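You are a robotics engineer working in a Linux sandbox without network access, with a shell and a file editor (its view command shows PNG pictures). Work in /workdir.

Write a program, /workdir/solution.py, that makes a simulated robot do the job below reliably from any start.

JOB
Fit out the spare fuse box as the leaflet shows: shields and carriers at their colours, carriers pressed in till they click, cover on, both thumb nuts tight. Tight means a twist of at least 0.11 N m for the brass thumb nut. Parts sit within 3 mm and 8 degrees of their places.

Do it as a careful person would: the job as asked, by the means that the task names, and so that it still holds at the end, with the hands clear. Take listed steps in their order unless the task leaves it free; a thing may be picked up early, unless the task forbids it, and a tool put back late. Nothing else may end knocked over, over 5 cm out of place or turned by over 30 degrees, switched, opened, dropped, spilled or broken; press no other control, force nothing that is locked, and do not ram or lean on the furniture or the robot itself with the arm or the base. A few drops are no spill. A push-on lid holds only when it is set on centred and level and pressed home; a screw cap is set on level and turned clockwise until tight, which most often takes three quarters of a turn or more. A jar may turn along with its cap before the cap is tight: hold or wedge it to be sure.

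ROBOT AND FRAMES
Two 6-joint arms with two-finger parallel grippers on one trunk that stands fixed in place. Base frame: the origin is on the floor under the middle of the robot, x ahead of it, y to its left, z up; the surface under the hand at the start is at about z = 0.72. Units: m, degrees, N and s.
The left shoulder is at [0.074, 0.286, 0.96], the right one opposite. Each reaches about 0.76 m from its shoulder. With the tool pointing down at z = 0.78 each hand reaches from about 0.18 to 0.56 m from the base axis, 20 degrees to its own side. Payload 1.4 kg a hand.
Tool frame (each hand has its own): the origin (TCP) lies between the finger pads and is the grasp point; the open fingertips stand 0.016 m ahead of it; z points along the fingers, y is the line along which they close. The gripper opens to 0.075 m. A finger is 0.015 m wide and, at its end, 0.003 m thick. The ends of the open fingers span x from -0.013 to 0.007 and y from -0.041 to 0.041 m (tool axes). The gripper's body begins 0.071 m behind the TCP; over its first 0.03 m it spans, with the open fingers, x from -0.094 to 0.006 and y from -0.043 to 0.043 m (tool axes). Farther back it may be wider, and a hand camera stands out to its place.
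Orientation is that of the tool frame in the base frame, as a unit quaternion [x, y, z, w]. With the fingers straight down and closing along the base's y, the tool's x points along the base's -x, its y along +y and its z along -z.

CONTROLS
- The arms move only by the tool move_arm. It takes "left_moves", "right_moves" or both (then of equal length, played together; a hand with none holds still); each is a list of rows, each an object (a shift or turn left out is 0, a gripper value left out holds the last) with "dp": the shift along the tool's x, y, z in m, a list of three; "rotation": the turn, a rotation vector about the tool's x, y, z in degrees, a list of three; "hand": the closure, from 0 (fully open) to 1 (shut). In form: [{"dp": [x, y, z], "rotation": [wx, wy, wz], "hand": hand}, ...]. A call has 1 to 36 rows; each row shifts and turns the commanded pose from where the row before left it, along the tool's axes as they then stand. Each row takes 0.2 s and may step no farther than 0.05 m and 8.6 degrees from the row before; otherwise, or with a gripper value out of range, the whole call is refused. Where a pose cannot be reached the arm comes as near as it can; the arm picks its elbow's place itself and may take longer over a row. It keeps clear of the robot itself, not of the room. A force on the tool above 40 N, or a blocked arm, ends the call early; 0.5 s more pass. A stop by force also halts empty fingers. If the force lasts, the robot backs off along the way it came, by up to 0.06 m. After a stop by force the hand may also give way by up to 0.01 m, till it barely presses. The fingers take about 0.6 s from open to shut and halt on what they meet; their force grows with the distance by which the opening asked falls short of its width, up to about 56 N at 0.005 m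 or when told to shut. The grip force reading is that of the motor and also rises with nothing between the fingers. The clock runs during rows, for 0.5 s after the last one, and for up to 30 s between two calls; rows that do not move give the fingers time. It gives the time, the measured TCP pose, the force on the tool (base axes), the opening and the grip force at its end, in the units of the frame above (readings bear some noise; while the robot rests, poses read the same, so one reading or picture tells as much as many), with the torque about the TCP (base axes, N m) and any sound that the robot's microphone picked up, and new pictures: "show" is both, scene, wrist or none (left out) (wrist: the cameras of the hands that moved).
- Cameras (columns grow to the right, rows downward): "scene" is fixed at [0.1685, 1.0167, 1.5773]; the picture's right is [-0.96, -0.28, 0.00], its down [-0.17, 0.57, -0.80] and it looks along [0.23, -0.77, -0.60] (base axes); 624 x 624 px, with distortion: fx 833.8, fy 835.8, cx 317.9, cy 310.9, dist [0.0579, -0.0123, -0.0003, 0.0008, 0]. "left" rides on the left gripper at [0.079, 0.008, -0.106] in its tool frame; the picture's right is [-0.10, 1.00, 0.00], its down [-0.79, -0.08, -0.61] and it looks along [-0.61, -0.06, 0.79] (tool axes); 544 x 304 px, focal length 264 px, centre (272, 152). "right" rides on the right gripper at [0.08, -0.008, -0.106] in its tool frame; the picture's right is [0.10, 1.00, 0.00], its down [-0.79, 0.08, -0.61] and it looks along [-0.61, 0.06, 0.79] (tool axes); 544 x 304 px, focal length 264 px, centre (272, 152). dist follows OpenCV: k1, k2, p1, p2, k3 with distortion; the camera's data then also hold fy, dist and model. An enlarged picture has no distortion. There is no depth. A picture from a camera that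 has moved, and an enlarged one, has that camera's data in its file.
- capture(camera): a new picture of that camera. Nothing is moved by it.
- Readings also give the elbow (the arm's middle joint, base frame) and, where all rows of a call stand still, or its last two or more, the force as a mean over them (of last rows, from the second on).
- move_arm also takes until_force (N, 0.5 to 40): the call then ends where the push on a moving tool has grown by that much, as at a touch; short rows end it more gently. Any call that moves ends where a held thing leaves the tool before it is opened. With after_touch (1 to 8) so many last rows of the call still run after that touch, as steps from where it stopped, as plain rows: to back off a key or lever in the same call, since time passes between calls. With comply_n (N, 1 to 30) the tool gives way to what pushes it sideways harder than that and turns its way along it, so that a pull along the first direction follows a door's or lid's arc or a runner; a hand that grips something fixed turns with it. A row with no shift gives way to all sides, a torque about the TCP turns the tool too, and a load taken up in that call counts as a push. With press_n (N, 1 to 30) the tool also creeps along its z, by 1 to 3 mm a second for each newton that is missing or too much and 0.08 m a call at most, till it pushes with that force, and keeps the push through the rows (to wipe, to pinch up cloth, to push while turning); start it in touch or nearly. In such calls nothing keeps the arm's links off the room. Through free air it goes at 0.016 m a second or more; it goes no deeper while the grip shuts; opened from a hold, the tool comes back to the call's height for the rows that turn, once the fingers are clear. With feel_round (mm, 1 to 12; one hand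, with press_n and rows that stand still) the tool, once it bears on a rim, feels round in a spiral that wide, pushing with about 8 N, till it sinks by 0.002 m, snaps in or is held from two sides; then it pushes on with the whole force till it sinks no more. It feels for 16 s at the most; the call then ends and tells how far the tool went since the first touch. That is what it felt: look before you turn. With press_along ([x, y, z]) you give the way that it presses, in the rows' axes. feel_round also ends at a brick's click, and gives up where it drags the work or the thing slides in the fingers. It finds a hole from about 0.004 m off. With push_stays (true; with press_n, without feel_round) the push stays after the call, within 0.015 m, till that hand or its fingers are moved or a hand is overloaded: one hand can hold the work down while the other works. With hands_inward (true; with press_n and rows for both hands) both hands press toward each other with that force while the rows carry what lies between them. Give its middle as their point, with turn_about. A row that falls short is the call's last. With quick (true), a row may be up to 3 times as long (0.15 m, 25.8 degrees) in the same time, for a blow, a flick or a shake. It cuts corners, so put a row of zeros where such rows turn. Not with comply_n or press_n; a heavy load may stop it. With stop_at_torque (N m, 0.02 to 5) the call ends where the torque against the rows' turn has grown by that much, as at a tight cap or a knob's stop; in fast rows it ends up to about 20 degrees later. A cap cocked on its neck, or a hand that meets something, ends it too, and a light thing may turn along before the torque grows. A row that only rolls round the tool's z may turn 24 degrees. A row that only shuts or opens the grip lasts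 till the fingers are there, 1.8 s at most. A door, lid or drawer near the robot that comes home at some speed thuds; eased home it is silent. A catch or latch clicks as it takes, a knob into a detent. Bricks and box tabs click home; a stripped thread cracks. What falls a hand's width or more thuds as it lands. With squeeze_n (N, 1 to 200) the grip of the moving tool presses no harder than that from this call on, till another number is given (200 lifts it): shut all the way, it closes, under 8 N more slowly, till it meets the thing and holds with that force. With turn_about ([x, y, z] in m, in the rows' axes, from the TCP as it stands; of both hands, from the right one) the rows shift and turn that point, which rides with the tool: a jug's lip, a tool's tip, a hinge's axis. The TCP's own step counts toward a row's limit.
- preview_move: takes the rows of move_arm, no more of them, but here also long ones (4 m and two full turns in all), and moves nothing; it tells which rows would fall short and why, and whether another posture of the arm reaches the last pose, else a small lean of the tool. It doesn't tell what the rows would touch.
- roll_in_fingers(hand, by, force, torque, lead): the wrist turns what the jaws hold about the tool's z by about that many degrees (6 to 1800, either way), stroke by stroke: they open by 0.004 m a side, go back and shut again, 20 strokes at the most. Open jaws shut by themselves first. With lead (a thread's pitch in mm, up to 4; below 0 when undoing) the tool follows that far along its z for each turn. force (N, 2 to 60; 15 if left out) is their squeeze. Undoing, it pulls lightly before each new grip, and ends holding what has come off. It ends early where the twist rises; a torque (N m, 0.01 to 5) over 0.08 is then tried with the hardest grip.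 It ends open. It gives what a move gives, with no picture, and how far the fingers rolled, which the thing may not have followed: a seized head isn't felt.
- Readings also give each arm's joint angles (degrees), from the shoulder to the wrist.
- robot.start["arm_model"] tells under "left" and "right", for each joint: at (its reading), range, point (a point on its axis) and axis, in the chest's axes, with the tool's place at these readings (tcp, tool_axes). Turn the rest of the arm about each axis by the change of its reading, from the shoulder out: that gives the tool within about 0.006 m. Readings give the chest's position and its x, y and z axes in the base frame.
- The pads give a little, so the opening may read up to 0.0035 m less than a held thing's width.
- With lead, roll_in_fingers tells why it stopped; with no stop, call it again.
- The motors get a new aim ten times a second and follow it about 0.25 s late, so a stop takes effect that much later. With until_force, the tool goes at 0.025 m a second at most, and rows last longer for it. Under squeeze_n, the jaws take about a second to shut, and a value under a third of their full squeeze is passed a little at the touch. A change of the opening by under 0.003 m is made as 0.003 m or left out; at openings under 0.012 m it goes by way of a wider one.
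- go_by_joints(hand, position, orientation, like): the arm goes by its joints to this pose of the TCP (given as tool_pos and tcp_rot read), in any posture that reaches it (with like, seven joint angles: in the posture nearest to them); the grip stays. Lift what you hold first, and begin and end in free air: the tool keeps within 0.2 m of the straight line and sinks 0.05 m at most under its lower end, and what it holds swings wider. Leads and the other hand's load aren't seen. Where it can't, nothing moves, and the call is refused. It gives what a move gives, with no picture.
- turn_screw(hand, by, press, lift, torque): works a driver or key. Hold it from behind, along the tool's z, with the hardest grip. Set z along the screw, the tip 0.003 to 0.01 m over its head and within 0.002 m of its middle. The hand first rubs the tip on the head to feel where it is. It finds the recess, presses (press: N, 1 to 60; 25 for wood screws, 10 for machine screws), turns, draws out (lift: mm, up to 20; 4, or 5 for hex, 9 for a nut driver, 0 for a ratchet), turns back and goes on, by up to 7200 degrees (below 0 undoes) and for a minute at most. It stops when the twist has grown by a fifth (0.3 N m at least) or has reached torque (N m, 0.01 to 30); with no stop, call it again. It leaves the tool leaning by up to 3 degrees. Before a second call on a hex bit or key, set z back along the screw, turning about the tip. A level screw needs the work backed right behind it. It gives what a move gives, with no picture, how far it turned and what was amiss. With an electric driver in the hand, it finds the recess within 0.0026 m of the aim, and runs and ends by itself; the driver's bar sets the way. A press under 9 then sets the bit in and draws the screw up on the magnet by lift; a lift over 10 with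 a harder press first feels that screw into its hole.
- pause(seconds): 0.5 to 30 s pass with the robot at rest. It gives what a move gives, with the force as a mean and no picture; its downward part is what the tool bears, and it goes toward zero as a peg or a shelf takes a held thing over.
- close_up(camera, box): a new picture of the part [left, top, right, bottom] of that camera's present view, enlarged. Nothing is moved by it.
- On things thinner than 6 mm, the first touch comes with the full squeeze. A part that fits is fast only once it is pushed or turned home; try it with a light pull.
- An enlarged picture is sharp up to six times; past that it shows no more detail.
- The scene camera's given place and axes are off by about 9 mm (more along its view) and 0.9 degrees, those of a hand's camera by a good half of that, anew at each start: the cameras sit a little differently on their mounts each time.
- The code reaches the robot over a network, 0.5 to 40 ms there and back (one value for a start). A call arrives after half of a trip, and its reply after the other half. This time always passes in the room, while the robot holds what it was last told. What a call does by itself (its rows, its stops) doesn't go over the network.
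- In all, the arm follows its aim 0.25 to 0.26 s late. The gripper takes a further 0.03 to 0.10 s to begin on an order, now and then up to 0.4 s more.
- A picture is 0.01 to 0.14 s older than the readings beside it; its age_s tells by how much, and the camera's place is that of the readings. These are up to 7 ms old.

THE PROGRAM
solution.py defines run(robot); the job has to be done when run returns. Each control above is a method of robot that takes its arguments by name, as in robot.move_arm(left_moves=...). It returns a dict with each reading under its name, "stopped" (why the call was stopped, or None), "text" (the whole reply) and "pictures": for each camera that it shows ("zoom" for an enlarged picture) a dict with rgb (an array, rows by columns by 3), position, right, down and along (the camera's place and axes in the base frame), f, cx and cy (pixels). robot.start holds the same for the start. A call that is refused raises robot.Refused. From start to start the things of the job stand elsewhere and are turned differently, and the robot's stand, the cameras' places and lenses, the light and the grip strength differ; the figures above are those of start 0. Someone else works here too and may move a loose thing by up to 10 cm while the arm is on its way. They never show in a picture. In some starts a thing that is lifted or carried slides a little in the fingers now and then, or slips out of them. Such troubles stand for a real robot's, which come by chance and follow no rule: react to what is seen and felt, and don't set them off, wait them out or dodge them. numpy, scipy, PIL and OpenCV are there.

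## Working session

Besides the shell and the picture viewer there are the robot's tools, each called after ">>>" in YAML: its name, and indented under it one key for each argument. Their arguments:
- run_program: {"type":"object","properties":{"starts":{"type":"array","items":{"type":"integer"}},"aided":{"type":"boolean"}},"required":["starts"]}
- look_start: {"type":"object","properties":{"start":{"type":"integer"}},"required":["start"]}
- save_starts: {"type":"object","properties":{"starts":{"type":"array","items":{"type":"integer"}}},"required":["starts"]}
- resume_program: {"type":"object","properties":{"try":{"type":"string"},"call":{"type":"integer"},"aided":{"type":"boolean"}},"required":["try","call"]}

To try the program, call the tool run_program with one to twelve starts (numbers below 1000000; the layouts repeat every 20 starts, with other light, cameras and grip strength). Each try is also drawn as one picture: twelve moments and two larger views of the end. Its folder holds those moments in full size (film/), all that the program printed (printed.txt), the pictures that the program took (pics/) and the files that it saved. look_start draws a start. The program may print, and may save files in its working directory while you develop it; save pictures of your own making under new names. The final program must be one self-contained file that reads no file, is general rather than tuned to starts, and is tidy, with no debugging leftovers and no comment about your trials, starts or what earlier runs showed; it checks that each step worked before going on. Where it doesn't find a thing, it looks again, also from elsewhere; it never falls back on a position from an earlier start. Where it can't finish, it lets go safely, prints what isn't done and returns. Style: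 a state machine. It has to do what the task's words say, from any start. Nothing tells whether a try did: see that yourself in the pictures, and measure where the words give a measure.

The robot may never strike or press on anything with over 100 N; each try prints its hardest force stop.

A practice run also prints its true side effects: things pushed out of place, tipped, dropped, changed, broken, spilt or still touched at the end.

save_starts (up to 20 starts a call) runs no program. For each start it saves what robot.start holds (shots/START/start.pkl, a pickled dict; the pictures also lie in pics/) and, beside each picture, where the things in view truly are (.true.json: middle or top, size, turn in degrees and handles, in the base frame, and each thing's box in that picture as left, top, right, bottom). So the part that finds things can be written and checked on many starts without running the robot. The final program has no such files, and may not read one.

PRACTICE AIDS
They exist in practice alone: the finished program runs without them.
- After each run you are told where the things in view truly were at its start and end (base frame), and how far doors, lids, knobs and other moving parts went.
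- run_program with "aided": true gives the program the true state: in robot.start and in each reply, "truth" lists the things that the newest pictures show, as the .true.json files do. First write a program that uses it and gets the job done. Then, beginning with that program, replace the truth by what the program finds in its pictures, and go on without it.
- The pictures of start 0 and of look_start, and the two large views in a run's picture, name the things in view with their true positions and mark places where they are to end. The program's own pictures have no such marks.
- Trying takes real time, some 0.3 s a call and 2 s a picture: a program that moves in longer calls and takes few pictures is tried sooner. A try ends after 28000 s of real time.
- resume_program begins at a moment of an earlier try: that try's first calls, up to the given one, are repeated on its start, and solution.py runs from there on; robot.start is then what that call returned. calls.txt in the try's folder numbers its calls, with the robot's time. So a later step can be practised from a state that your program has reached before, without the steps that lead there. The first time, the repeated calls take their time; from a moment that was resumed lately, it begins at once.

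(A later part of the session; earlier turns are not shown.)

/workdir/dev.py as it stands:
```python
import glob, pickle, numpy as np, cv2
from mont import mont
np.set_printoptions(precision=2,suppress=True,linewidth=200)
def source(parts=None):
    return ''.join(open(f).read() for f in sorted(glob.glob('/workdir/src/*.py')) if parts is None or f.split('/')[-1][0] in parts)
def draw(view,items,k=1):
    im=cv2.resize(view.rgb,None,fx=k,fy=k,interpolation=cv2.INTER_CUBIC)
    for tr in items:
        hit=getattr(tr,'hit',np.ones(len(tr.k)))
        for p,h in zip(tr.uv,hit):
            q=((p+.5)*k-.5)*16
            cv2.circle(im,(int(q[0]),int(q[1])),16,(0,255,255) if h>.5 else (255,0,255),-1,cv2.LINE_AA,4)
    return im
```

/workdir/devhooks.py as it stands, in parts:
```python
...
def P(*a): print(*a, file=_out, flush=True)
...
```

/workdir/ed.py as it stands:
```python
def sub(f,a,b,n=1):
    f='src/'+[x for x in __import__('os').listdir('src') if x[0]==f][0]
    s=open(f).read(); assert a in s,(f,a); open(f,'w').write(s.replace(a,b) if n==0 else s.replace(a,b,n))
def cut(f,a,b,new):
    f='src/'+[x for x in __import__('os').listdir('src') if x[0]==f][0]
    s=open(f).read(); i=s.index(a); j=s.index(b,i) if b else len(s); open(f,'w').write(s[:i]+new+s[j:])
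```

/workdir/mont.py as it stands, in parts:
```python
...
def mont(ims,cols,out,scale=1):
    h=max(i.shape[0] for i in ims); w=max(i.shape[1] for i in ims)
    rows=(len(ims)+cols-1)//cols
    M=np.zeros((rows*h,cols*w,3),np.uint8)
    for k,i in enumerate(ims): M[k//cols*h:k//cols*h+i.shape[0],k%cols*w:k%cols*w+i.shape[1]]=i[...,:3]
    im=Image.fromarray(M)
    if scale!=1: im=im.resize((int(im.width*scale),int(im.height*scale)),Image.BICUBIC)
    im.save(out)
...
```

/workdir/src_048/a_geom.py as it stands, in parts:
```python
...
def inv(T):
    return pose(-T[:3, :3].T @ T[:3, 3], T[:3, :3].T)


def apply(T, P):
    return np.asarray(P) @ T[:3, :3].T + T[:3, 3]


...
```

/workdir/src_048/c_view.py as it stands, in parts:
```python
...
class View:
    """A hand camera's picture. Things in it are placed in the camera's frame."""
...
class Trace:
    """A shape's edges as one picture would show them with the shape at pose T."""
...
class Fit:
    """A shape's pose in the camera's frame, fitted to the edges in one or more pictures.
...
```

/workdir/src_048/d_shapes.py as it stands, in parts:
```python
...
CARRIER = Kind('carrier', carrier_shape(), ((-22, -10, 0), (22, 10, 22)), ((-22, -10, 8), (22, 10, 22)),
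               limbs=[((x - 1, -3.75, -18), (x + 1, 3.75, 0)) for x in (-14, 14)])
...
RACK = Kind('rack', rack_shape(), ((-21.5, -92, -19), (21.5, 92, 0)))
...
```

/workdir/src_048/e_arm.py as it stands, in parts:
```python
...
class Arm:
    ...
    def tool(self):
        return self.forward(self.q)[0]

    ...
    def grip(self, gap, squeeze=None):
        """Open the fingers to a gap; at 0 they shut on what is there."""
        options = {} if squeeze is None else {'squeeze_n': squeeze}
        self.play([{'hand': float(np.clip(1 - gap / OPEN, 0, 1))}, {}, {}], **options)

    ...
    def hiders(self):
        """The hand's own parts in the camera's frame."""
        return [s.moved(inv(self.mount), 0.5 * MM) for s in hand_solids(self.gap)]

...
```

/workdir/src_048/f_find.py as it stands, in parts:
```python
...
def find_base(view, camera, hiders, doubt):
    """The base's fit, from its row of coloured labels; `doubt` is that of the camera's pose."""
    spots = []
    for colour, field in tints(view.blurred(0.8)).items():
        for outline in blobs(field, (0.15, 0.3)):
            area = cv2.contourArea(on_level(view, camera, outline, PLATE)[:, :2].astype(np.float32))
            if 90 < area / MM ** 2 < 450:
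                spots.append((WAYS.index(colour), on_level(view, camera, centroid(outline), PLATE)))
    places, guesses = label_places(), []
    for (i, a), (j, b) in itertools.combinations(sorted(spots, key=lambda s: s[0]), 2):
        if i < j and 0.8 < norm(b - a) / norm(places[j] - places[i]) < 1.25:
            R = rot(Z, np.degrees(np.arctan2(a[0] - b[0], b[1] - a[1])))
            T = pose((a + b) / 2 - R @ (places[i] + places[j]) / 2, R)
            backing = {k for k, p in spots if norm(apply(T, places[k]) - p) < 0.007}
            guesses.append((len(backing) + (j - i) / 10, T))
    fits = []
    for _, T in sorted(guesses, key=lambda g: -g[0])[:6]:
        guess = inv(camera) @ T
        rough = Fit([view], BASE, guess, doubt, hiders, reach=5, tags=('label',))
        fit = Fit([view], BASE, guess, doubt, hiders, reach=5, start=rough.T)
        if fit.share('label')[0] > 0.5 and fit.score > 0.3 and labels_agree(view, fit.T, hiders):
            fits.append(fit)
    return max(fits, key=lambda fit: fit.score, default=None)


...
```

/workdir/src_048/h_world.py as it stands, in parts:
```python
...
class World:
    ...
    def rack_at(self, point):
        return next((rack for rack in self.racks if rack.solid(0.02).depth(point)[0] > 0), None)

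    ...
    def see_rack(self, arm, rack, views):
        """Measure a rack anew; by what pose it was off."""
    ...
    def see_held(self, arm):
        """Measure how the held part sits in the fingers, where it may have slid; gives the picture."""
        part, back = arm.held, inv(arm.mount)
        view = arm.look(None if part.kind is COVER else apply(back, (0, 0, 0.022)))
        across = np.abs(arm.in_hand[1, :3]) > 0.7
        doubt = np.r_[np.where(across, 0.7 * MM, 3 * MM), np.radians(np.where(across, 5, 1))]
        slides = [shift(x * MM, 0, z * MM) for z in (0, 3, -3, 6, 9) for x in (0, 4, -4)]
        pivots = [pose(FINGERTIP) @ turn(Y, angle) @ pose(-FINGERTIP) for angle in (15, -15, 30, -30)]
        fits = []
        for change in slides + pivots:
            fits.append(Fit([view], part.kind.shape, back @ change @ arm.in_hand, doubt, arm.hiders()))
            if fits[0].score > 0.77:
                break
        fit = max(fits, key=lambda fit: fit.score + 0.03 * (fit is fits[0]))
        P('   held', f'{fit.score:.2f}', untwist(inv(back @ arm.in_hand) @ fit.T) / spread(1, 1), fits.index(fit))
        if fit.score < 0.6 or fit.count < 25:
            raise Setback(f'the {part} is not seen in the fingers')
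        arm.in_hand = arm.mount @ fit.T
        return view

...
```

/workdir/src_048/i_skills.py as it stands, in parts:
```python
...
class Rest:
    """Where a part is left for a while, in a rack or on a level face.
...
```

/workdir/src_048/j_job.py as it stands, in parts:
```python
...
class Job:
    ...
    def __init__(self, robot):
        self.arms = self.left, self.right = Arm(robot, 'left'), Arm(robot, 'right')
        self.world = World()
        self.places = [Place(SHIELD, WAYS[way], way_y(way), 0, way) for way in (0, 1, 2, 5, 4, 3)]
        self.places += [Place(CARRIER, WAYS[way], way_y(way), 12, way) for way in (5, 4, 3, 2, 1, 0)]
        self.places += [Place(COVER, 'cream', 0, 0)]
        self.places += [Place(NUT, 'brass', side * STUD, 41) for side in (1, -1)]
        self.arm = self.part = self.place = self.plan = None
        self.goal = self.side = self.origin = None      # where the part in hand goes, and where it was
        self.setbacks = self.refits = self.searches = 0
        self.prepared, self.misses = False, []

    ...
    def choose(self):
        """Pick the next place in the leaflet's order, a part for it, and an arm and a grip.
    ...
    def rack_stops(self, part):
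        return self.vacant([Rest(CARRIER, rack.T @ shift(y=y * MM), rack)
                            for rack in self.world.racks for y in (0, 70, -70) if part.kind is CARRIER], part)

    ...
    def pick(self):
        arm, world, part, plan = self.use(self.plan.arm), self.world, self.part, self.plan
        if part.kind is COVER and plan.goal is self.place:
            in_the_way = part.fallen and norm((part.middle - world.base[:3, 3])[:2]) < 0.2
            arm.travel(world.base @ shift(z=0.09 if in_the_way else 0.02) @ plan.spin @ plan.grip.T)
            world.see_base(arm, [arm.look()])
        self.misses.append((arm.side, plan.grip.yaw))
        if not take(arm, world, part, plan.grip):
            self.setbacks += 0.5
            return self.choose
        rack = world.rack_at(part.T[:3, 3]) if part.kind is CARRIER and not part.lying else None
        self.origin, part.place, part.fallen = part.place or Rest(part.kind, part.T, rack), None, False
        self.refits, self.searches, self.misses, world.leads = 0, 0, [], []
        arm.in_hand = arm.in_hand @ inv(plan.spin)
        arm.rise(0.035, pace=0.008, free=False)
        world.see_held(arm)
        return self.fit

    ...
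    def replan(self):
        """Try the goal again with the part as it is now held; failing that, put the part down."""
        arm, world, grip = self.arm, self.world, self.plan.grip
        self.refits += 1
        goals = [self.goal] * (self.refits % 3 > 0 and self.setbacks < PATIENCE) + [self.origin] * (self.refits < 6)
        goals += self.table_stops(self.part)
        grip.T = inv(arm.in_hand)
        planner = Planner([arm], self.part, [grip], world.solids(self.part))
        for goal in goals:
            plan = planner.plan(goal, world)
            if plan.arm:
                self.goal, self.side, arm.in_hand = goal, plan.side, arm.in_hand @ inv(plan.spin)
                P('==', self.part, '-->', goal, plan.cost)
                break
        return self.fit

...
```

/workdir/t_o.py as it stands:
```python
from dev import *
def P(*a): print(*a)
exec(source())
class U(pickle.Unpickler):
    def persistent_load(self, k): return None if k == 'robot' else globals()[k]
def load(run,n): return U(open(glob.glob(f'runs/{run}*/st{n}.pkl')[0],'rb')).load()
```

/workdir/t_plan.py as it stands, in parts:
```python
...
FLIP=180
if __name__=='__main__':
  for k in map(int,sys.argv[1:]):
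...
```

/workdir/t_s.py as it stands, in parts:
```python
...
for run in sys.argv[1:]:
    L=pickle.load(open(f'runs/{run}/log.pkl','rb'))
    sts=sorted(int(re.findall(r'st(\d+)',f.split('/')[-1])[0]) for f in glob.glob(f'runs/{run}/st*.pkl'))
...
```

```bash
cd /workdir && export OMP_NUM_THREADS=1 && cat > t_held.py <<'E'
from t_o import *
import sys
def replay(run,call,i0,i1,hid,rack=False,pics=()):
    job=load(run,call); L=pickle.load(open(f'runs/{run}/log.pkl','rb')); w=job.world
    import io,contextlib
    with contextlib.redirect_stdout(io.StringIO()): job.choose()
    plan=job.plan; arm=plan.arm; arm.held=plan.part; arm.in_hand=inv(plan.grip.T)@inv(plan.spin); ims=[]
    for i in range(i0,i1):
        l=L[i]
        if not l['zoom']: continue
        arm.q,arm.gap=l['q'],l['gap']; v=View(l['pic']); arm.look=lambda *a,**k: v
        print(i,end=' ')
        try: w.see_held(arm)
        except Setback as e: print('   !!',e)
        if rack and not L[i+1]['zoom']:
            r=w.rack_at(plan.part.T[:3,3]*(1,1,0)+(0,0,.735)) 
            if r:
                v0=View(L[i+1]['pic']); w.see_rack(arm,r,[v0,v]); print('      x,z',(apply(inv(r.T)@arm.tool@arm.in_hand,(0,0,-.018))*1000).round(1))
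                if i in pics:
                    ims.append(draw(v,[Trace(v,RACK.shape,inv(arm.camera)@r.T,w.hiders(arm,r)),Trace(v,CARRIER.shape,inv(arm.mount)@arm.in_hand,arm.hiders())],1))
    if ims: mont(ims,2,'v/a.png')
if __name__=='__main__':
    replay('048_start212',489,242,264,1)
    replay('048_start208',464,231,259,1)
E
python3 - <<'E'
from ed import *
sub('h','''            fits.append(Fit([view], part.kind.shape, back @ change @ arm.in_hand, doubt, arm.hiders()))''','''            fits.append(Fit([view], part.kind.shape, back @ change @ arm.in_hand, doubt, hiders))''')
sub('h','''        fits = []
        for change in slides''','''        hiders, fits = self.hiders(arm, part), []
        for change in slides''')
E
python3 t_held.py
```

```text
242    held 0.76 [-0.12 -1.1   1.57 -0.22  0.26 -0.24] 0
243    held 0.75 [ 0.02  0.89  0.44 -0.62  0.07  0.6 ] 0
245    held 0.74 [ 0.02 -0.22 -0.15  0.54  0.05  0.04] 0
247    held 0.78 [-0.2   2.78 -4.39 18.95 -0.01  0.04] 12
249    held 0.80 [ 0.23  1.07 -0.75  9.64 -0.28 -0.05] 0
250    held 0.68 [ -0.05  -1.53   4.71 -19.69   0.23  -0.76] 2
252    held 0.75 [ 0.02 -0.66  1.36 -9.46 -0.06  0.31] 16
254    held 0.75 [ 0.03  0.22  0.05  0.39 -0.24  0.17] 0
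256    held 0.83 [-0.01 -0.02  0.01 -0.3   0.03 -0.14] 0
257    held 0.74 [ 0.03  0.61  0.21  0.13 -0.16  0.71] 0
259    held 0.76 [-0.05 -0.63 -0.26  0.29  0.26 -0.59] 0
261    held 0.75 [ 0.03  0.01  0.09 -0.53 -0.19  0.2 ] 0
263    held 0.84 [ 0.01 -0.01 -0.05  0.07  0.02 -0.18] 0
231    held 0.72 [ 0.03  0.02  2.87  2.64 -0.09  0.64] 2
232    held 0.75 [-0.09 -0.43 -0.11 -0.12 -0.1  -0.45] 0
234    held 0.75 [ 0.03 -0.31  0.01  0.05  0.18  0.05] 0
236    held 0.78 [ 0.05  0.91  0.14  0.28 -0.2   1.03] 0
238    held 0.78 [ 0.05  0.24  0.07 -0.11 -0.17  0.1 ] 0
240    held 0.77 [-0.07 -0.74 -0.11 -2.25  0.21 -0.41] 0
242    held 0.81 [ 0.09  0.78  0.17  2.16 -0.23  0.42] 0
244    held 0.80 [-0.05 -1.14 -0.21 -2.09  0.02  0.11] 0
245    held 0.80 [-0.13  0.1   0.06 -1.22  0.49 -1.23] 0
247    held 0.77 [ 0.01 -0.06 -0.12  3.27 -0.15 -0.54] 0
249    held 0.77 [ 0.08  0.7   0.19 -2.52 -0.06  0.92] 0
251    held 0.79 [-0.04 -0.46 -0.09  0.41  0.04  0.15] 0
252    held 0.78 [-0.03  0.37  0.04  1.74  0.21 -0.31] 0
254    held 0.77 [ 0.01 -0.34 -0.05  0.36 -0.15 -0.27] 0
256    held 0.76 [ 0.07  0.64  0.11  0.38 -0.18  1.33] 0
258    held 0.80 [  0.5   -5.83   1.25 -10.19  -0.11  -0.26] 5
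```

```bash
cd /workdir && export OMP_NUM_THREADS=1 && python3 - <<'E'
from ed import *
cut('h','''        hiders, fits = self.hiders(arm, part), []
        for change in slides''','''        P('   held''','''        fits = [Fit([view], part.kind.shape, back @ arm.in_hand, doubt, self.hiders(arm, part))]
        if fits[0].score < 0.77:
            fits += [Fit([view], part.kind.shape, back @ change @ arm.in_hand, doubt, arm.hiders())
                     for change in slides + pivots]
        fit = max(fits, key=lambda fit: fit.score + 0.03 * (fit in fits[:2]))
''')
E
sed -n '/def see_held/,/return view/p' src/h*; cat >> t_held.py <<'E'
    replay('048_start212',489,264,276,1,True,(264,266,268,270))
E
python3 t_held.py
```

```text
    def see_held(self, arm):
        """Measure how the held part sits in the fingers, where it may have slid; gives the picture."""
        part, back = arm.held, inv(arm.mount)
        view = arm.look(None if part.kind is COVER else apply(back, (0, 0, 0.022)))
        across = np.abs(arm.in_hand[1, :3]) > 0.7
        doubt = np.r_[np.where(across, 0.7 * MM, 3 * MM), np.radians(np.where(across, 5, 1))]
        slides = [shift(x * MM, 0, z * MM) for z in (0, 3, -3, 6, 9) for x in (0, 4, -4)]
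        pivots = [pose(FINGERTIP) @ turn(Y, angle) @ pose(-FINGERTIP) for angle in (15, -15, 30, -30)]
        fits = [Fit([view], part.kind.shape, back @ arm.in_hand, doubt, self.hiders(arm, part))]
        if fits[0].score < 0.77:
            fits += [Fit([view], part.kind.shape, back @ change @ arm.in_hand, doubt, arm.hiders())
                     for change in slides + pivots]
        fit = max(fits, key=lambda fit: fit.score + 0.03 * (fit in fits[:2]))
        P('   held', f'{fit.score:.2f}', untwist(inv(back @ arm.in_hand) @ fit.T) / spread(1, 1), fits.index(fit))
        if fit.score < 0.6 or fit.count < 25:
            raise Setback(f'the {part} is not seen in the fingers')
        arm.in_hand = arm.mount @ fit.T
        return view
242    held 0.76 [-0.12 -1.1   1.57 -0.22  0.26 -0.24] 0
243    held 0.75 [ 0.02  0.89  0.44 -0.62  0.07  0.6 ] 0
245    held 0.74 [ 0.02 -0.22 -0.15  0.54  0.05  0.04] 0
247    held 0.75 [ 0.   -0.28 -0.04 -0.47 -0.14  0.04] 0
249    held 0.83 [ 0.01  0.03 -0.01 -0.02  0.02 -0.2 ] 0
250    held 0.74 [-0.08  0.88  0.31  0.3  -0.1   0.27] 0
252    held 0.75 [ 0.03 -1.   -0.35 -0.25  0.29 -0.29] 0
254    held 0.74 [ 0.04  0.15  0.04  0.26 -0.22  0.02] 0
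256    held 0.83 [-0.   -0.01  0.01 -0.29  0.02 -0.15] 0
257    held 0.74 [ 0.02  0.59  0.21  0.1  -0.11  0.6 ] 0
259    held 0.76 [-0.05 -0.61 -0.26  0.32  0.26 -0.6 ] 0
261    held 0.75 [ 0.03  0.01  0.1  -0.54 -0.19  0.2 ] 0
263    held 0.84 [ 0.01 -0.02 -0.05  0.07  0.02 -0.18] 0
231    held 0.72 [ 0.03  0.02  2.87  2.64 -0.09  0.64] 3
232    held 0.75 [-0.09 -0.43 -0.11 -0.12 -0.1  -0.45] 0
234    held 0.75 [ 0.03 -0.31  0.01  0.05  0.18  0.05] 0
236    held 0.78 [ 0.05  0.91  0.14  0.28 -0.2   1.03] 0
238    held 0.78 [ 0.05  0.24  0.07 -0.11 -0.17  0.1 ] 0
240    held 0.77 [-0.07 -0.74 -0.11 -2.25  0.21 -0.41] 0
242    held 0.81 [ 0.09  0.78  0.17  2.16 -0.23  0.42] 0
244    held 0.80 [-0.05 -1.14 -0.21 -2.09  0.02  0.11] 0
245    held 0.80 [-0.13  0.1   0.06 -1.22  0.49 -1.23] 0
247    held 0.77 [ 0.01 -0.06 -0.12  3.27 -0.15 -0.54] 0
249    held 0.77 [ 0.08  0.7   0.19 -2.52 -0.06  0.92] 0
251    held 0.79 [-0.04 -0.46 -0.09  0.41  0.04  0.15] 0
252    held 0.78 [-0.03  0.37  0.04  1.74  0.21 -0.31] 0
254    held 0.77 [ 0.01 -0.34 -0.05  0.36 -0.15 -0.27] 0
256    held 0.76 [ 0.07  0.64  0.11  0.38 -0.18  1.33] 0
258    held 0.69 [ 0.04 -0.6  -0.02  0.98 -0.19 -0.09] 0
264    held 0.76 [-0.09 -1.32  1.43 -0.13  0.2  -0.14] 0
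   rack 0.80 309 [ 5.39 -0.    7.91 -0.93 -0.16 -0.23]
      x,z [-7.7  3.4 20.8]
266    held 0.79 [ 0.04  0.18  0.22 -0.65 -0.18  0.4 ] 0
   rack 0.77 307 [ 2.11 -0.    0.36  0.06  0.1   0.03]
      x,z [ 1.5  5.2 12.8]
268    held 0.83 [-0.07 -0.19  0.   -0.38  0.2  -0.59] 0
   rack 0.82 296 [ 0.05 -0.   -0.95  0.33 -0.77 -0.08]
      x,z [11.9  1.   4.7]
270    held 0.83 [-0.   -0.06  0.   -0.1   0.12 -0.39] 0
   rack 0.80 291 [-2.72  0.    1.03 -0.33 -0.64 -0.07]
      x,z [13.7 -0.5  0.8]
272    held 0.83 [ 0.01 -0.12 -0.08  0.14  0.03 -0.04] 0
   rack 0.81 289 [-0.34  0.    0.32 -0.12 -0.09  0.08]
      x,z [13.  -0.8  0.6]
274    held 0.83 [ 0.    0.06  0.03  0.02 -0.07  0.04] 0
   rack 0.82 289 [-0.19 -0.   -1.02  0.14 -0.24 -0.1 ]
      x,z [13.1 -0.8  0.6]
```

View /workdir/v/a.png

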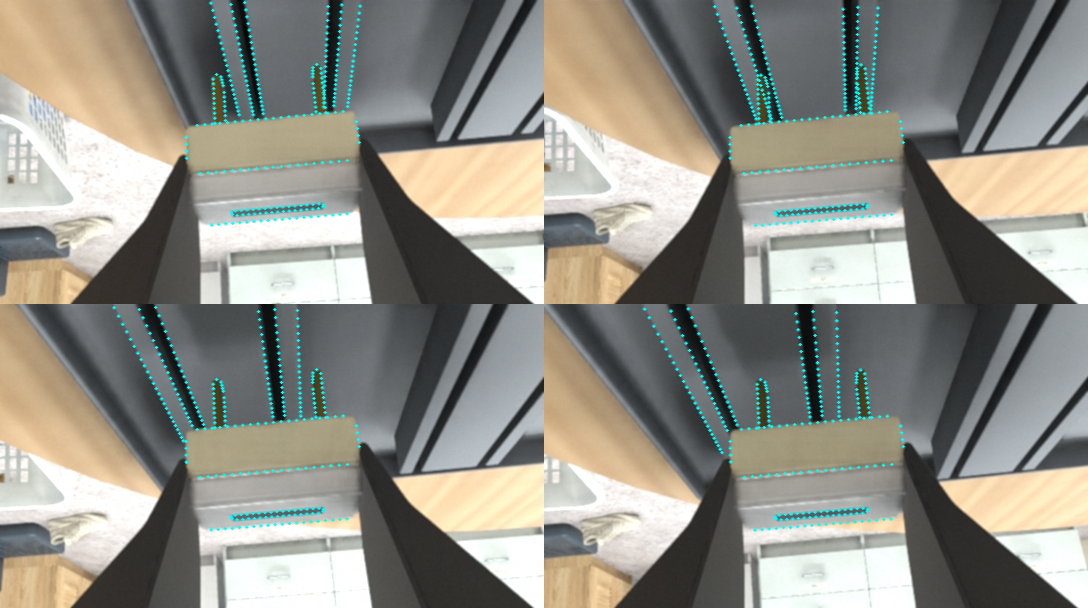

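```bash
cd /workdir && python3 - <<'E'
from ed import *
sub('j','''        rack = world.rack_at(part.T[:3, 3]) if part.kind is CARRIER and not part.lying else None
        self.origin, part.place, part.fallen = part.place or Rest(part.kind, part.T, rack), None, False
''','''        self.origins = [part.place] if part.place else self.rack_stops(part) or [Rest(part.kind, part.T)] * (not part.fallen)
        part.place, part.fallen = None, False
''')
sub('j','''        self.goal = self.side = self.origin = None      # where the part in hand goes, and where it was
''','''        self.goal, self.side, self.origins = None, 0, []        # where the part in hand goes, or may go back to
''')
sub('j','''+ [self.origin] * (self.refits < 6)''','''+ self.origins * (self.refits < 6)''')
E
c() { grep -v -e ' cal ' -e '   held 0.[78]' -e '   rack 0.[78]' -e '   base 0.[78]' runs/048_start$1/log.txt | cut -c1-110; }
c 213 | awk '/== blue carrier -> rack/{f=1} f' | head -75; echo; c 214 | awk '/== white carrier/{f=1} f' | head -90
```

```text
== blue carrier -> rack right 4.9 90 42 -10
# pick 528.3
   see blue carrier 0.78 [ 1.14 -0.5   0.81  2.2  -0.7   0.45]
   off [ 0.64 -0.59 49.97]
   see blue carrier 0.82 [-0.21  1.1   1.71 -1.09 -0.09  0.21]
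   off [ 2.45 -0.74 17.39]
   see blue carrier 0.81 [ 0.58  0.29 -0.75 -0.27  0.12 -0.17]
   off [2.17 1.37 0.63]
   gap 0.0429 0.044 50.7
# fit 543.8
  rack 1.590818379788291 24.444826215676446 16.6424799178066
  rack -2.3115250277652155 3.4797161723787577 16.6424799178066
  rack 5.835029046809533 -4.267382665959954 16.6424799178066
  rack 6.179225857505371 -5.149706691427197 16.6424799178066
  rack 6.399449905396106 -5.389276670881595 16.6424799178066
  rack 6.4441705110793635 -5.319815623475783 16.6424799178066
!! the blue carrier does not go into the rack
# recover 563.4
# replan 566.5
== blue carrier --> rack 0.44662442033595007
# fit 566.5
  rack -2.7042628700304703 19.710019169496732 18.000000000000142
  rack -1.5400394007108216 4.719072975673245 18.000000000000142
  rack 5.3504494695403375 -4.304926959266007 18.000000000000142
  rack 4.15203959433034 -4.492212137070572 18.000000000000142
  rack 4.1264274455512036 -4.726184391054471 18.000000000000142
  rack 4.341739553572365 -4.971450811089483 18.000000000000142
!! the blue carrier does not go into the rack
# recover 581.4
# replan 584.5
== blue carrier --> rack 0.4472479923309374
# fit 584.5
  rack -3.867014750989709 19.76386329725864 18.000000000000224
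  rack -1.8800857344239357 5.752254655719387 18.000000000000224
  rack 5.267938149421566 -3.2977455810892926 18.000000000000224
  rack 4.841743935673618 -4.990063796682737 18.000000000000224
  rack 4.909724992241055 -4.772148875511032 18.000000000000224
  rack 5.0206224457526 -4.638157040423217 18.000000000000224
!! the blue carrier does not go into the rack
# recover 599.7
# replan 602.8
== blue carrier --> table 0.22083508158327833
# fit 602.8
# check 617.5
# choose 621.2
@ call 451
== blue carrier -> rack right 4.9 90 35 -10
# pick 621.2
   see blue carrier 0.76 [-0.62  0.37  1.06  3.21 -0.05  0.09]
   off [ 1.42 -1.37 48.89]
   see blue carrier 0.78 [-0.19  0.51  0.52 -0.47 -0.38  0.35]
   off [ 1.58 -0.01 19.56]
   see blue carrier 0.79 [-0.22  1.05  0.79 -1.4  -0.26  0.01]
   off [3.57 1.94 1.81]
   gap 0.0429 0.044 49.9
# fit 636.2
  rack -2.781581771409168 17.461737322793443 16.64561531872617
  rack -0.8929938363633624 5.064730033441978 16.64561531872617
  rack -1.0090294911667808 6.136963316550632 16.64561531872617
  rack 0.49911489828535577 -3.728606961255959 16.64561531872617
  rack -0.621370009537374 -16.833393085368996 16.64561531872617
# check 656.8
# choose 662.7
@ call 480
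== blue carrier -> white carrier in way 2 right 2.2 0 35 -1
# pick 662.7
   see blue carrier 0.86 [-0.73 -0.5  -1.34 -0.86 -1.24 -0.91]
   off [-1.98 -1.11 49.28]
   see blue carrier 0.84 [-0.21  0.68  0.41 -0.2  -0.27 -0.16]
   off [-0.67 -1.11 18.49]
   see blue carrier 0.83 [-2.45  0.13  0.64  0.54  1.41  0.77]
   off [-0.1  -1.23 -2.53]
   gap 0.0192 0.02 50.1
# fit 678.0
  blade hover [-3.94  3.33 17.74] [11.7  -0.32  0.52]

== white carrier -> white carrier in way 2 left 0.6 0 20 -1
# pick 566.1
   see white carrier 0.85 [ 1.52 -0.03  2.27 -0.78 -0.04 -0.89]
   off [-1.77 -1.69 47.77]
   see white carrier 0.84 [ 1.23  1.85  0.52 -0.47  0.23  0.04]
   off [-1.17 -2.58 21.23]
   see white carrier 0.80 [ 1.61 -0.2  -1.36  0.5  -0.87  0.34]
   off [-0.9  -0.61  2.  ]
   gap 0.0191 0.02 41.1
# fit 582.9
  blade hover [-4.82  0.79 19.62] [12.3  -0.51  0.17]
  blade hover [-4.42  1.61  5.7 ] [12.08 -0.19 -0.14]
  blade sweep [ 1.72  1.74 -3.82] [11.61  0.13 -0.46]
  blade upright [-0.18  4.25 -6.7 ] [ 0.08  0.62 -0.43]
  push 5 
  push 9 
  push 13 
  push 17 
  push 21 snap
# check 618.4
  sits white carrier 0.81 0.84 [ 0.57 -0.46 -0.01  0.09  0.08 -0.29] [-0.64 -0.36  0.92  0.03  1.08 -0.5 ]
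# choose 618.4
@ call 424
== white carrier -> white carrier in way 1 right 2.3 90 28 -1
# pick 618.4
   see white carrier 0.86 [ 3.64  0.92 -4.08 -1.65  0.12 -0.13]
   off [-7.6  -0.05 55.79]
   see white carrier 0.86 [-0.23 -0.44 -0.03  0.23  0.06 -0.12]
   off [-6.72 -0.88 21.7 ]
   see white carrier 0.86 [ 0.23  0.57  1.09  0.21 -0.09  0.08]
   off [-6.68 -1.17 21.72]
   see white carrier 0.86 [ 0.02 -0.02  0.1  -0.04 -0.09 -0.07]
   off [-6.68 -1.24 21.9 ]
   see white carrier 0.86 [ 0.23  0.03 -0.03  0.01  0.03 -0.02]
   off [-6.99 -0.09 21.85]
   see white carrier 0.86 [-0.07 -0.08 -0.21 -0.   -0.05 -0.06]
   off [-7.21  0.85 21.79]
   see white carrier 0.86 [-0.14 -0.04  0.4  -0.06  0.11  0.11]
   off [-6.41 -2.14 22.01]
!! the fingers do not get down to the white carrier
# recover 642.7
# choose 646.0
@ call 443
== white carrier -> white carrier in way 1 right 3.7 90 28 -1
# pick 646.0
   see white carrier 0.86 [ 0.4  -0.04 -0.35 -0.67  0.11  0.24]
   off [-5.8  -4.46 54.7 ]
   see white carrier 0.86 [-0.82 -0.16 -0.72  0.42 -0.01 -0.29]
   off [-4.85 -1.87 22.79]
   see white carrier 0.86 [ 0.45  0.34  0.93  0.27 -0.05  0.1 ]
   off [-3.94 -1.96 20.23]
   see white carrier 0.86 [-0.03 -0.36 -0.12 -0.02 -0.01 -0.07]
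   off [-4.01 -1.64 20.94]
   see white carrier 0.86 [ 0.16  0.09  0.1   0.04 -0.03  0.01]
   off [-2.05 -1.72 21.28]
   see white carrier 0.86 [-0.73  0.21 -0.94  0.41  0.03 -0.12]
   off [-2.49 -0.02  1.06]
   gap 0.0429 0.044 41.0
# fit 662.6
  blade hover [-15.12  -1.2   14.18] [13.07  1.19 -1.47]
  blade hover [-14.19  -1.85   0.08] [11.52  1.97  2.65]
  blade hover [-13.05  -0.18   1.79] [13.68  1.29 -0.42]
   held 0.68 [ 0.08  0.07 -0.15 -0.4  -0.28 -0.66] 0
  blade hover [-11.5   -2.91   2.77] [13.26  0.91 -1.04]
   held 0.67 [ 0.19 -0.53  0.3  -0.01 -0.61 -1.42] 0
  blade hover [-11.22  -1.27   0.72] [12.76  0.41 -1.98]
  blade hover [-15.86  -4.66   0.24] [14.01  1.25  0.03]
  blade hover [-14.22  -3.35   1.74] [13.32  1.01 -0.85]
  blade hover [-14.31  -3.23  -0.15] [11.44  1.57  1.73]
  blade hover [-15.45  -1.4    1.92] [12.91  0.64 -2.23]
  blade hover [-15.99  -4.98   2.24] [13.19  1.14  0.19]
  blade hover [-15.56  -4.34   2.74] [14.35  1.18 -0.33]
  blade hover [-13.6   -3.34   0.93] [13.55  0.88 -0.05]
   held 0.69 [-0.4   0.9  -0.4   0.49  1.45  2.59] 0
  blade hover [-14.68  -3.66   0.86] [13.71  2.26  2.75]
  blade hover [-10.27  -2.93   7.14] [12.4   0.98 -1.94]
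  blade hover [-13.73  -8.49   7.66] [14.04  2.16  2.15]
  blade hover [-13.33   3.38   0.42] [11.33  1.26 -1.81]
!! the white carrier does not go into its shield
# recover 700.5
# replan 703.5
== white carrier --> white carrier in way 1 0.4214322616702562
# fit 703.5
  blade hover [-13.32  -5.52  18.56] [13.6   0.78 -2.24]
  blade hover [-18.31  -2.4    0.69] [13.1   1.31 -0.08]
  blade hover [-15.16  -4.55   0.46] [13.5   0.99 -0.01]
  blade hover [-15.45  -3.83   0.27] [12.86  1.09  0.14]
  blade hover [-15.3   -4.04   0.54] [13.18  1.09  0.15]
  blade hover [-15.2   -4.     1.38] [13.24  1.17 -0.01]
  blade hover [-15.32  -3.63   0.38] [12.74  1.09 -0.06]
```

```bash
cd /workdir && export OMP_NUM_THREADS=1 && python3 - <<'E'
import pickle,numpy as np
np.set_printoptions(precision=2,suppress=True,linewidth=200)
M=pickle.load(open('runs/048_start214/mov.pkl','rb'))
R=[(i,m) for i,m in enumerate(M) if m['side']=='right']
import itertools
for i,m in R:
    if 150<i<235: print(i,m['q'].round(0),'lag',m['aim']-m['q'],'miss',m['path'][-1]-m['q'],(m['J']@(m['path'][-1]-m['q']))[:3]*1000,m['k'].get('free',''))
L=pickle.load(open('runs/048_start213/log.pkl','rb'))
print([(i,l['side'][0],round(l['camera'][2,3]*1000)) for i,l in enumerate(L) if 40<l['gap']*1000<45 and l['zoom'] and 150<i<260])
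E
grep -n 'stopped\|short\|clear' runs/048_start214/calls.txt | head; sed -n 425,432p runs/048_start214/calls.txt
```

```text
151 [  9.  30. 111.  31.  64. -77.] lag [ 0.92 -1.03  0.66 -5.09 -1.43  1.74] miss [ 0.46 -0.21  1.34 -2.19 -1.24  0.76] [-1.7   6.53 -2.52] 
152 [  9.  30. 111.  31.  64. -77.] lag [ 0.94 -1.01  0.47 -4.84 -1.42  1.63] miss [ 0.48 -0.19  1.15 -1.94 -1.23  0.65] [-1.45  6.64 -2.01] 
153 [  9.  27. 106.  41.  64. -77.] lag [ 0.35 -1.6   0.03 -3.96  0.01  0.71] miss [ 0.15 -0.75  2.32 -2.48 -0.49  0.41] [-3.43  1.88 -3.97] False
154 [  9.  27. 108.  38.  64. -77.] lag [ 0.88 -1.28  1.5  -5.46 -1.61  1.82] miss [ 0.43 -0.44  2.15 -2.56 -1.42  0.85] [-4.44  6.34 -4.56] 
155 [  9.  31. 111.  32.  63. -77.] lag [ 0.99  1.43  0.42 -4.87 -0.78  1.71] miss [ 0.53 -0.2   1.11 -1.98 -0.59  0.73] [-0.68  5.28 -2.09] 
156 [  9.  31. 112.  31.  63. -77.] lag [ 0.98 -1.2   0.92 -5.38 -1.29  2.05] miss [ 0.26 -0.25  0.93 -1.21 -0.8   0.78] [-2.18  3.81 -1.16] 
157 [  9.  30. 112.  30.  63. -77.] lag [ 0.92 -1.04  0.6  -5.15 -1.59  1.86] miss [ 0.2  -0.08  0.61 -0.99 -1.09  0.6 ] [-1.36  4.44 -0.88] 
158 [  9.  30. 112.  30.  63. -77.] lag [ 0.87 -1.11  0.94 -5.49 -1.32  2.07] miss [ 0.14 -0.12  0.71 -0.92 -0.46  0.63] [-1.75  2.06 -1.4 ] 
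159 [  9.  33. 114.  26.  63. -76.] lag [ 0.86  1.75  0.07 -4.87 -1.46  1.8 ] miss [ 0.12  0.24 -0.32 -0.03 -0.48  0.21] [ 0.83  2.44 -0.08] 
160 [  9.  28. 111.  33.  63. -76.] lag [ 0.59 -1.5  -0.44 -4.22 -0.32  1.02] miss [ 0.12 -0.55  0.89 -0.79 -0.1   0.09] [-1.5   0.82  0.19] False
161 [ 45.  47.  85.  15.  64. -32.] lag [-0.08  1.86 -2.03 -2.09  0.39 -0.27] miss [-0.74 -0.08 -2.29  2.54  1.35 -1.82] [12.74 -3.46  8.32] 
162 [ 45.  49.  84.  15.  65. -34.] lag [-0.22  2.09 -3.27 -1.51  1.15 -1.1 ] miss [-0.38  0.13 -1.52  1.68  0.37 -1.29] [ 6.15 -1.16  4.19] 
163 [ 45.  47.  87.  11.  66. -30.] lag [-0.23 -1.18 -1.05 -3.22  1.73 -0.14] miss [-0.39  0.16 -1.28  1.4   0.95 -1.7 ] [ 7.74 -2.44  2.61] 
164 [ 45.  48.  86.  12.  66. -30.] lag [ 0.09  2.13 -3.75 -0.48  2.12 -1.26] miss [-0.41  0.17 -1.99  2.71  1.34 -1.46] [ 8.11 -3.68  3.99] 
165 [ 45.  48.  86.  12.  66. -31.] lag [-0.16  2.01 -3.43 -0.94  1.44 -1.28] miss [-0.32  0.05 -1.66  2.25  0.66 -1.47] [ 5.94 -2.06  4.46] 
166 [ 45.  48.  85.  13.  64. -33.] lag [-0.35  2.17 -3.94 -0.31  0.25 -1.22] miss [-0.51  0.21 -2.18  2.88  1.2  -1.42] [ 8.72 -3.73  4.4 ] 
167 [ 45.  49.  84.  14.  65. -33.] lag [-0.34  2.11 -3.59 -0.77  1.93 -1.37] miss [-0.5   0.15 -1.84  2.41  1.16 -1.56] [ 8.49 -3.81  4.  ] 
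168 [ 45.  49.  83.  15.  65. -33.] lag [-0.49  2.17 -3.75 -0.67  1.48 -1.22] miss [-0.66  0.21 -1.99  2.52  0.71 -1.42] [ 8.67 -3.79  4.47] 
169 [ 45.  47.  87.  11.  65. -31.] lag [-0.48 -0.99 -1.58 -2.57  1.74 -0.26] miss [-0.65  0.35 -1.81  2.05  0.96 -1.82] [ 9.86 -3.76  2.64] 
170 [ 45.  48.  85.  12.  63. -33.] lag [-0.55  2.33 -4.08 -0.27  0.29 -1.3 ] miss [-0.72  0.37 -2.33  2.93  1.25 -1.5 ] [10.66 -4.74  3.64] 
171 [ 45.  48.  85.  12.  63. -33.] lag [-0.61  2.16 -3.49 -0.84  1.77 -1.24] miss [-0.77  0.2  -1.74  2.36  0.99 -1.44] [ 9.82 -5.34  3.05] 
172 [ 45.  49.  84.  14.  64. -34.] lag [-0.34  2.25 -3.99 -0.38  1.93 -1.25] miss [-0.5   0.29 -2.23  2.82  1.16 -1.45] [ 8.69 -3.47  4.17] 
173 [ 45.  49.  83.  15.  64. -34.] lag [-0.33  2.18 -3.74 -0.78  1.95 -0.98] miss [-0.49  0.22 -1.98  2.41  1.17 -1.18] [ 8.6  -3.29  4.12] 
174 [ 45.  48.  83.  15.  66. -31.] lag [ 0.2  -1.09 -1.94 -2.53  2.15 -0.17] miss [-0.47  0.26 -0.18  0.65  1.37 -1.72] [ 6.6  -6.61 -3.31] 
175 [ 45.  48.  83.  15.  64. -32.] lag [-0.23  2.21 -2.57 -1.76  0.43 -1.08] miss [-0.39  0.25 -0.81  1.43  1.38 -1.27] [ 6.24 -5.47 -1.12] 
176 [ 45.  47.  86.  13.  67. -30.] lag [ 0.17 -1.11 -1.35 -2.57  1.95 -0.33] miss [-0.33  0.23 -1.56  1.29  1.17 -1.88] [ 9.17 -1.09  3.7 ] 
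177 [ 45.  48.  86.  13.  65. -31.] lag [-0.29  2.12 -3.19 -2.16  0.03 -1.25] miss [-0.45  0.15 -1.42  1.03  0.98 -1.45] [ 9.55 -1.09  4.08] 
178 [ 45.  44.  84.  17.  65. -30.] lag [ 0.22 -1.16 -2.44 -1.53  0.21 -0.22] miss [-0.19  0.2  -0.72  1.69  0.29 -1.09] [ 1.09 -3.68 -0.79] False
179 [ 45.  46.  84.  14.  65. -31.] lag [-0.26  1.75 -2.59 -2.85  1.87 -1.37] miss [-0.42 -0.2  -0.85  1.78  1.09 -1.56] [ 6.09 -5.2   2.73] 
180 [ 45.  49.  84.  14.  64. -33.] lag [-0.56  2.24 -3.88 -1.08  0.38 -1.4 ] miss [-0.72  0.27 -2.13  2.11  1.34 -1.6 ] [12.32 -3.34  4.74] 
181 [ 45.  49.  84.  14.  64. -34.] lag [-0.56  2.14 -3.84 -0.47  1.71 -1.11] miss [-0.72  0.18 -2.09  2.72  0.94 -1.3 ] [ 9.65 -4.51  4.74] 
182 [ 45.  49.  83.  15.  64. -34.] lag [-0.53  2.14 -3.87 -0.49  1.9  -1.05] miss [-0.69  0.18 -2.11  2.7   1.13 -1.24] [ 9.91 -4.49  4.76] 
183 [ 45.  49.  83.  15.  64. -34.] lag [-0.58  0.4  -3.36 -0.99  1.65 -1.07] miss [-0.74  0.09 -1.6   2.21  0.88 -1.27] [ 9.11 -5.06  3.75] 
184 [ 45.  49.  83.  15.  64. -34.] lag [-0.54  2.01 -3.52 -0.88  1.89 -1.12] miss [-0.7   0.04 -1.77  2.32  1.11 -1.31] [ 9.84 -4.68  4.74] 
185 [ 45.  49.  83.  15.  64. -34.] lag [-0.53  2.15 -3.82 -0.61  1.93 -1.28] miss [-0.69  0.19 -2.07  2.58  1.16 -1.47] [10.23 -4.44  4.59] 
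186 [ 45.  49.  83.  16.  64. -34.] lag [-0.57  0.38 -3.3  -1.19  1.5  -0.86] miss [-0.73  0.09 -1.55  2.01  0.73 -1.05] [ 8.79 -4.43  3.92] 
187 [ 45.  49.  83.  16.  64. -34.] lag [-0.41 -1.16 -2.64 -1.85  1.8  -0.03] miss [-0.57  0.19 -0.88  1.34  1.02 -0.23] [ 6.52 -5.26  0.3 ] 
188 [ 45.  49.  83.  16.  64. -34.] lag [-0.66  2.21 -3.67 -0.86  1.84 -0.76] miss [-0.48  0.15 -1.41  1.52  0.65 -0.95] [ 7.23 -2.35  3.46] 
189 [ 45.  49.  82.  17.  65. -34.] lag [-0.56  2.2  -3.44 -1.24  1.82 -0.39] miss [-0.39  0.15 -1.17  1.13  0.63 -0.58] [ 6.23 -1.71  2.86] 
190 [ 44.  49.  83.  15.  63. -34.] lag [-0.48 -1.25 -0.99 -3.27  0.09 -0.59] miss [-0.16 -0.05 -0.41  0.3   0.61 -0.51] [ 3.95 -0.87  1.76] 
191 [ 44.  50.  81.  18.  64. -34.] lag [ 0.23  2.15 -3.68 -0.76  2.04 -1.12] miss [-0.07  0.05 -0.89  1.1   0.58 -0.87] [ 3.15 -0.79  2.36] 
192 [ 44.  51.  78.  18.  64. -35.] lag [-0.72  2.67 -3.75 -0.49  0.62 -1.25] miss [-0.35  0.54 -0.71  1.04  0.89 -0.79] [ 4.31 -4.61 -3.22] False
193 [ 47.  58.  62.  36.  71. -36.] lag [ 0.2   4.18 -2.9  -1.3   2.45 -1.06] miss [-0.08  2.02 -1.86  1.78  0.89 -0.58] [  0.98  -4.58 -11.  ] False
194 [ 47.  58.  61.  37.  71. -36.] lag [ 0.01 -1.14 -3.61 -0.67  0.83  0.22] miss [ 0.06  0.12 -0.56  0.79  0.18 -0.1 ] [-0.39 -0.45  0.93] False
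195 [ 44.  50.  80.  18.  64. -36.] lag [-0.44 -1.35 -1.21 -2.88  0.37 -0.54] miss [-0.07 -0.13 -0.33  0.35  0.64 -0.08] [ 2.71 -0.8   1.96] 
196 [ 43.  50.  80.  18.  64. -34.] lag [-0.5  -1.35 -1.1  -3.15  1.65 -0.1 ] miss [-0.11 -0.08 -0.15 -0.02 -0.02 -1.23] [2.51 0.14 1.54] 
197 [ 44.  47.  77.  23.  64. -34.] lag [-0.15 -1.43 -2.47 -1.37  0.88 -0.07] miss [-0.08 -0.09  0.51  0.17  0.1  -0.41] [-1.06 -2.96 -2.47] False
198 [ 44.  47.  82.  18.  64. -34.] lag [ 0.13  1.98 -1.87 -2.42  1.78 -1.12] miss [-0.13 -0.07 -0.97  0.74  0.11 -0.66] [3.73 1.18 4.78] 
199 [ 45.  49.  81.  17.  65. -35.] lag [ 0.05  1.93 -3.43 -2.34  1.94 -1.07] miss [-0.17 -0.14 -0.14  0.62  0.25 -0.46] [ 1.43 -2.24  0.89] 
200 [ 44.  51.  79.  18.  64. -36.] lag [-0.65  2.4  -3.66 -0.68  0.67 -1.05] miss [-0.2   0.35 -0.33  0.57  0.75 -0.35] [ 2.62 -3.37 -2.77] False
201 [ 47.  58.  63.  36.  71. -36.] lag [ 0.1   3.5  -3.06 -1.77  2.25 -1.11] miss [-0.05  1.43 -1.67  0.92  0.54 -0.39] [ 2.56 -0.55 -5.5 ] False
202 [ 46.  54.  64.  37.  71. -36.] lag [-0.01 -1.77 -2.27 -1.4   0.81  0.11] miss [ 0.14 -0.41  1.   -0.18 -0.01 -0.  ] [-3.29 -1.73 -1.47] False
203 [-28.   9.  99.  71.  91. -29.] lag [-0.46 -0.72  3.   -4.18 -2.01 -0.22] miss [ 0.1  -1.53  4.9  -2.54 -3.29  0.58] [ -5.94  14.32 -14.85] 
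221 [ 26.  43.  91.  21. 101.  24.] lag [ 0.39  1.28 -0.76 -2.98 -0.08  0.81] miss [ 0.17 -0.55  0.3  -0.16  0.08 -0.24] [-0.17  1.11  3.22] 
222 [ 27.  47.  93.  13. 102.  23.] lag [ 0.45  1.93 -1.6  -2.59  1.13 -0.18] miss [ 0.16  0.21 -0.53  0.23 -0.51  0.47] [0.34 3.85 0.34] 
223 [ 27.  48.  90.  16. 102.  23.] lag [ 0.55  1.94 -3.37 -1.01  1.44  0.94] miss [ 0.23  0.17 -0.17  0.15 -0.07 -0.04] [-1.06  1.87 -0.79] 
224 [ 27.  50.  90.  15. 103.  23.] lag [ 0.4   1.96 -3.43 -2.36  1.35  0.26] miss [ 0.02  0.13 -0.14  0.31 -0.15  0.06] [-0.98  0.24 -0.79] 
225 [ 27.  46.  87.  22. 103.  23.] lag [ 0.21 -1.87 -1.86 -2.19  0.6   0.15] miss [ 0.17 -0.57  1.36 -1.11  0.01 -0.  ] [-2.55  0.17 -0.71] False
226 [51. 53. 65. 33. 87. -5.] lag [-0.18  2.27 -2.56 -2.05  0.89 -1.21] miss [-0.48  0.27 -1.17  0.52  1.06 -0.41] [ 8.43 -2.09  3.36] 
227 [50. 54. 66. 31. 88. -5.] lag [-0.54  2.37 -2.05 -2.34  1.83 -1.  ] miss [-0.09  0.27 -0.27  0.05  0.25 -0.2 ] [ 1.7  -0.56 -1.03] 
228 [50. 54. 66. 30. 88. -5.] lag [-0.26  2.24 -2.25 -2.39  1.79 -1.05] miss [-0.19  0.06 -0.43 -0.03  0.15 -0.2 ] [3.28 0.35 1.84] 
229 [50. 55. 67. 29. 88. -5.] lag [-0.58  2.78 -1.87 -3.02  1.89 -1.06] miss [-0.1   0.57  0.1  -0.68  0.25 -0.2 ] [ 1.84 -0.6  -4.93] False
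230 [50. 52. 63. 35. 87. -5.] lag [-0.15 -1.3  -2.87 -1.01  1.16 -0.14] miss [-0.   -0.01  1.   -0.14  0.4  -0.1 ] [-1.57 -4.15 -5.48] False
231 [-28.   9.  98.  71.  90. -29.] lag [-0.22 -0.54  2.85 -4.02 -3.1  -0.15] miss [ 0.36 -1.35  5.11 -2.61 -2.46  0.77] [ -6.74  13.69 -16.02] 
[(184, 'r', 801), (185, 'r', 948), (187, 'r', 928), (189, 'r', 921), (191, 'r', 918), (193, 'r', 918), (195, 'r', 918), (197, 'r', 943), (199, 'r', 928), (201, 'r', 919), (203, 'r', 916), (205, 'r', 915), (207, 'r', 915), (209, 'r', 944), (211, 'r', 929), (213, 'r', 919), (215, 'r', 915), (217, 'r', 915), (219, 'r', 915), (225, 'r', 816), (226, 'r', 934), (228, 'r', 922), (230, 'r', 923), (232, 'r', 914), (234, 'r', 900)]
425 623.1 s move_arm
426 629.4 s move_arm
427 630.6 s move_arm
428 630.6 s close_up
429 632.8 s move_arm
430 632.8 s close_up
431 634.4 s move_arm
432 634.4 s close_up
```

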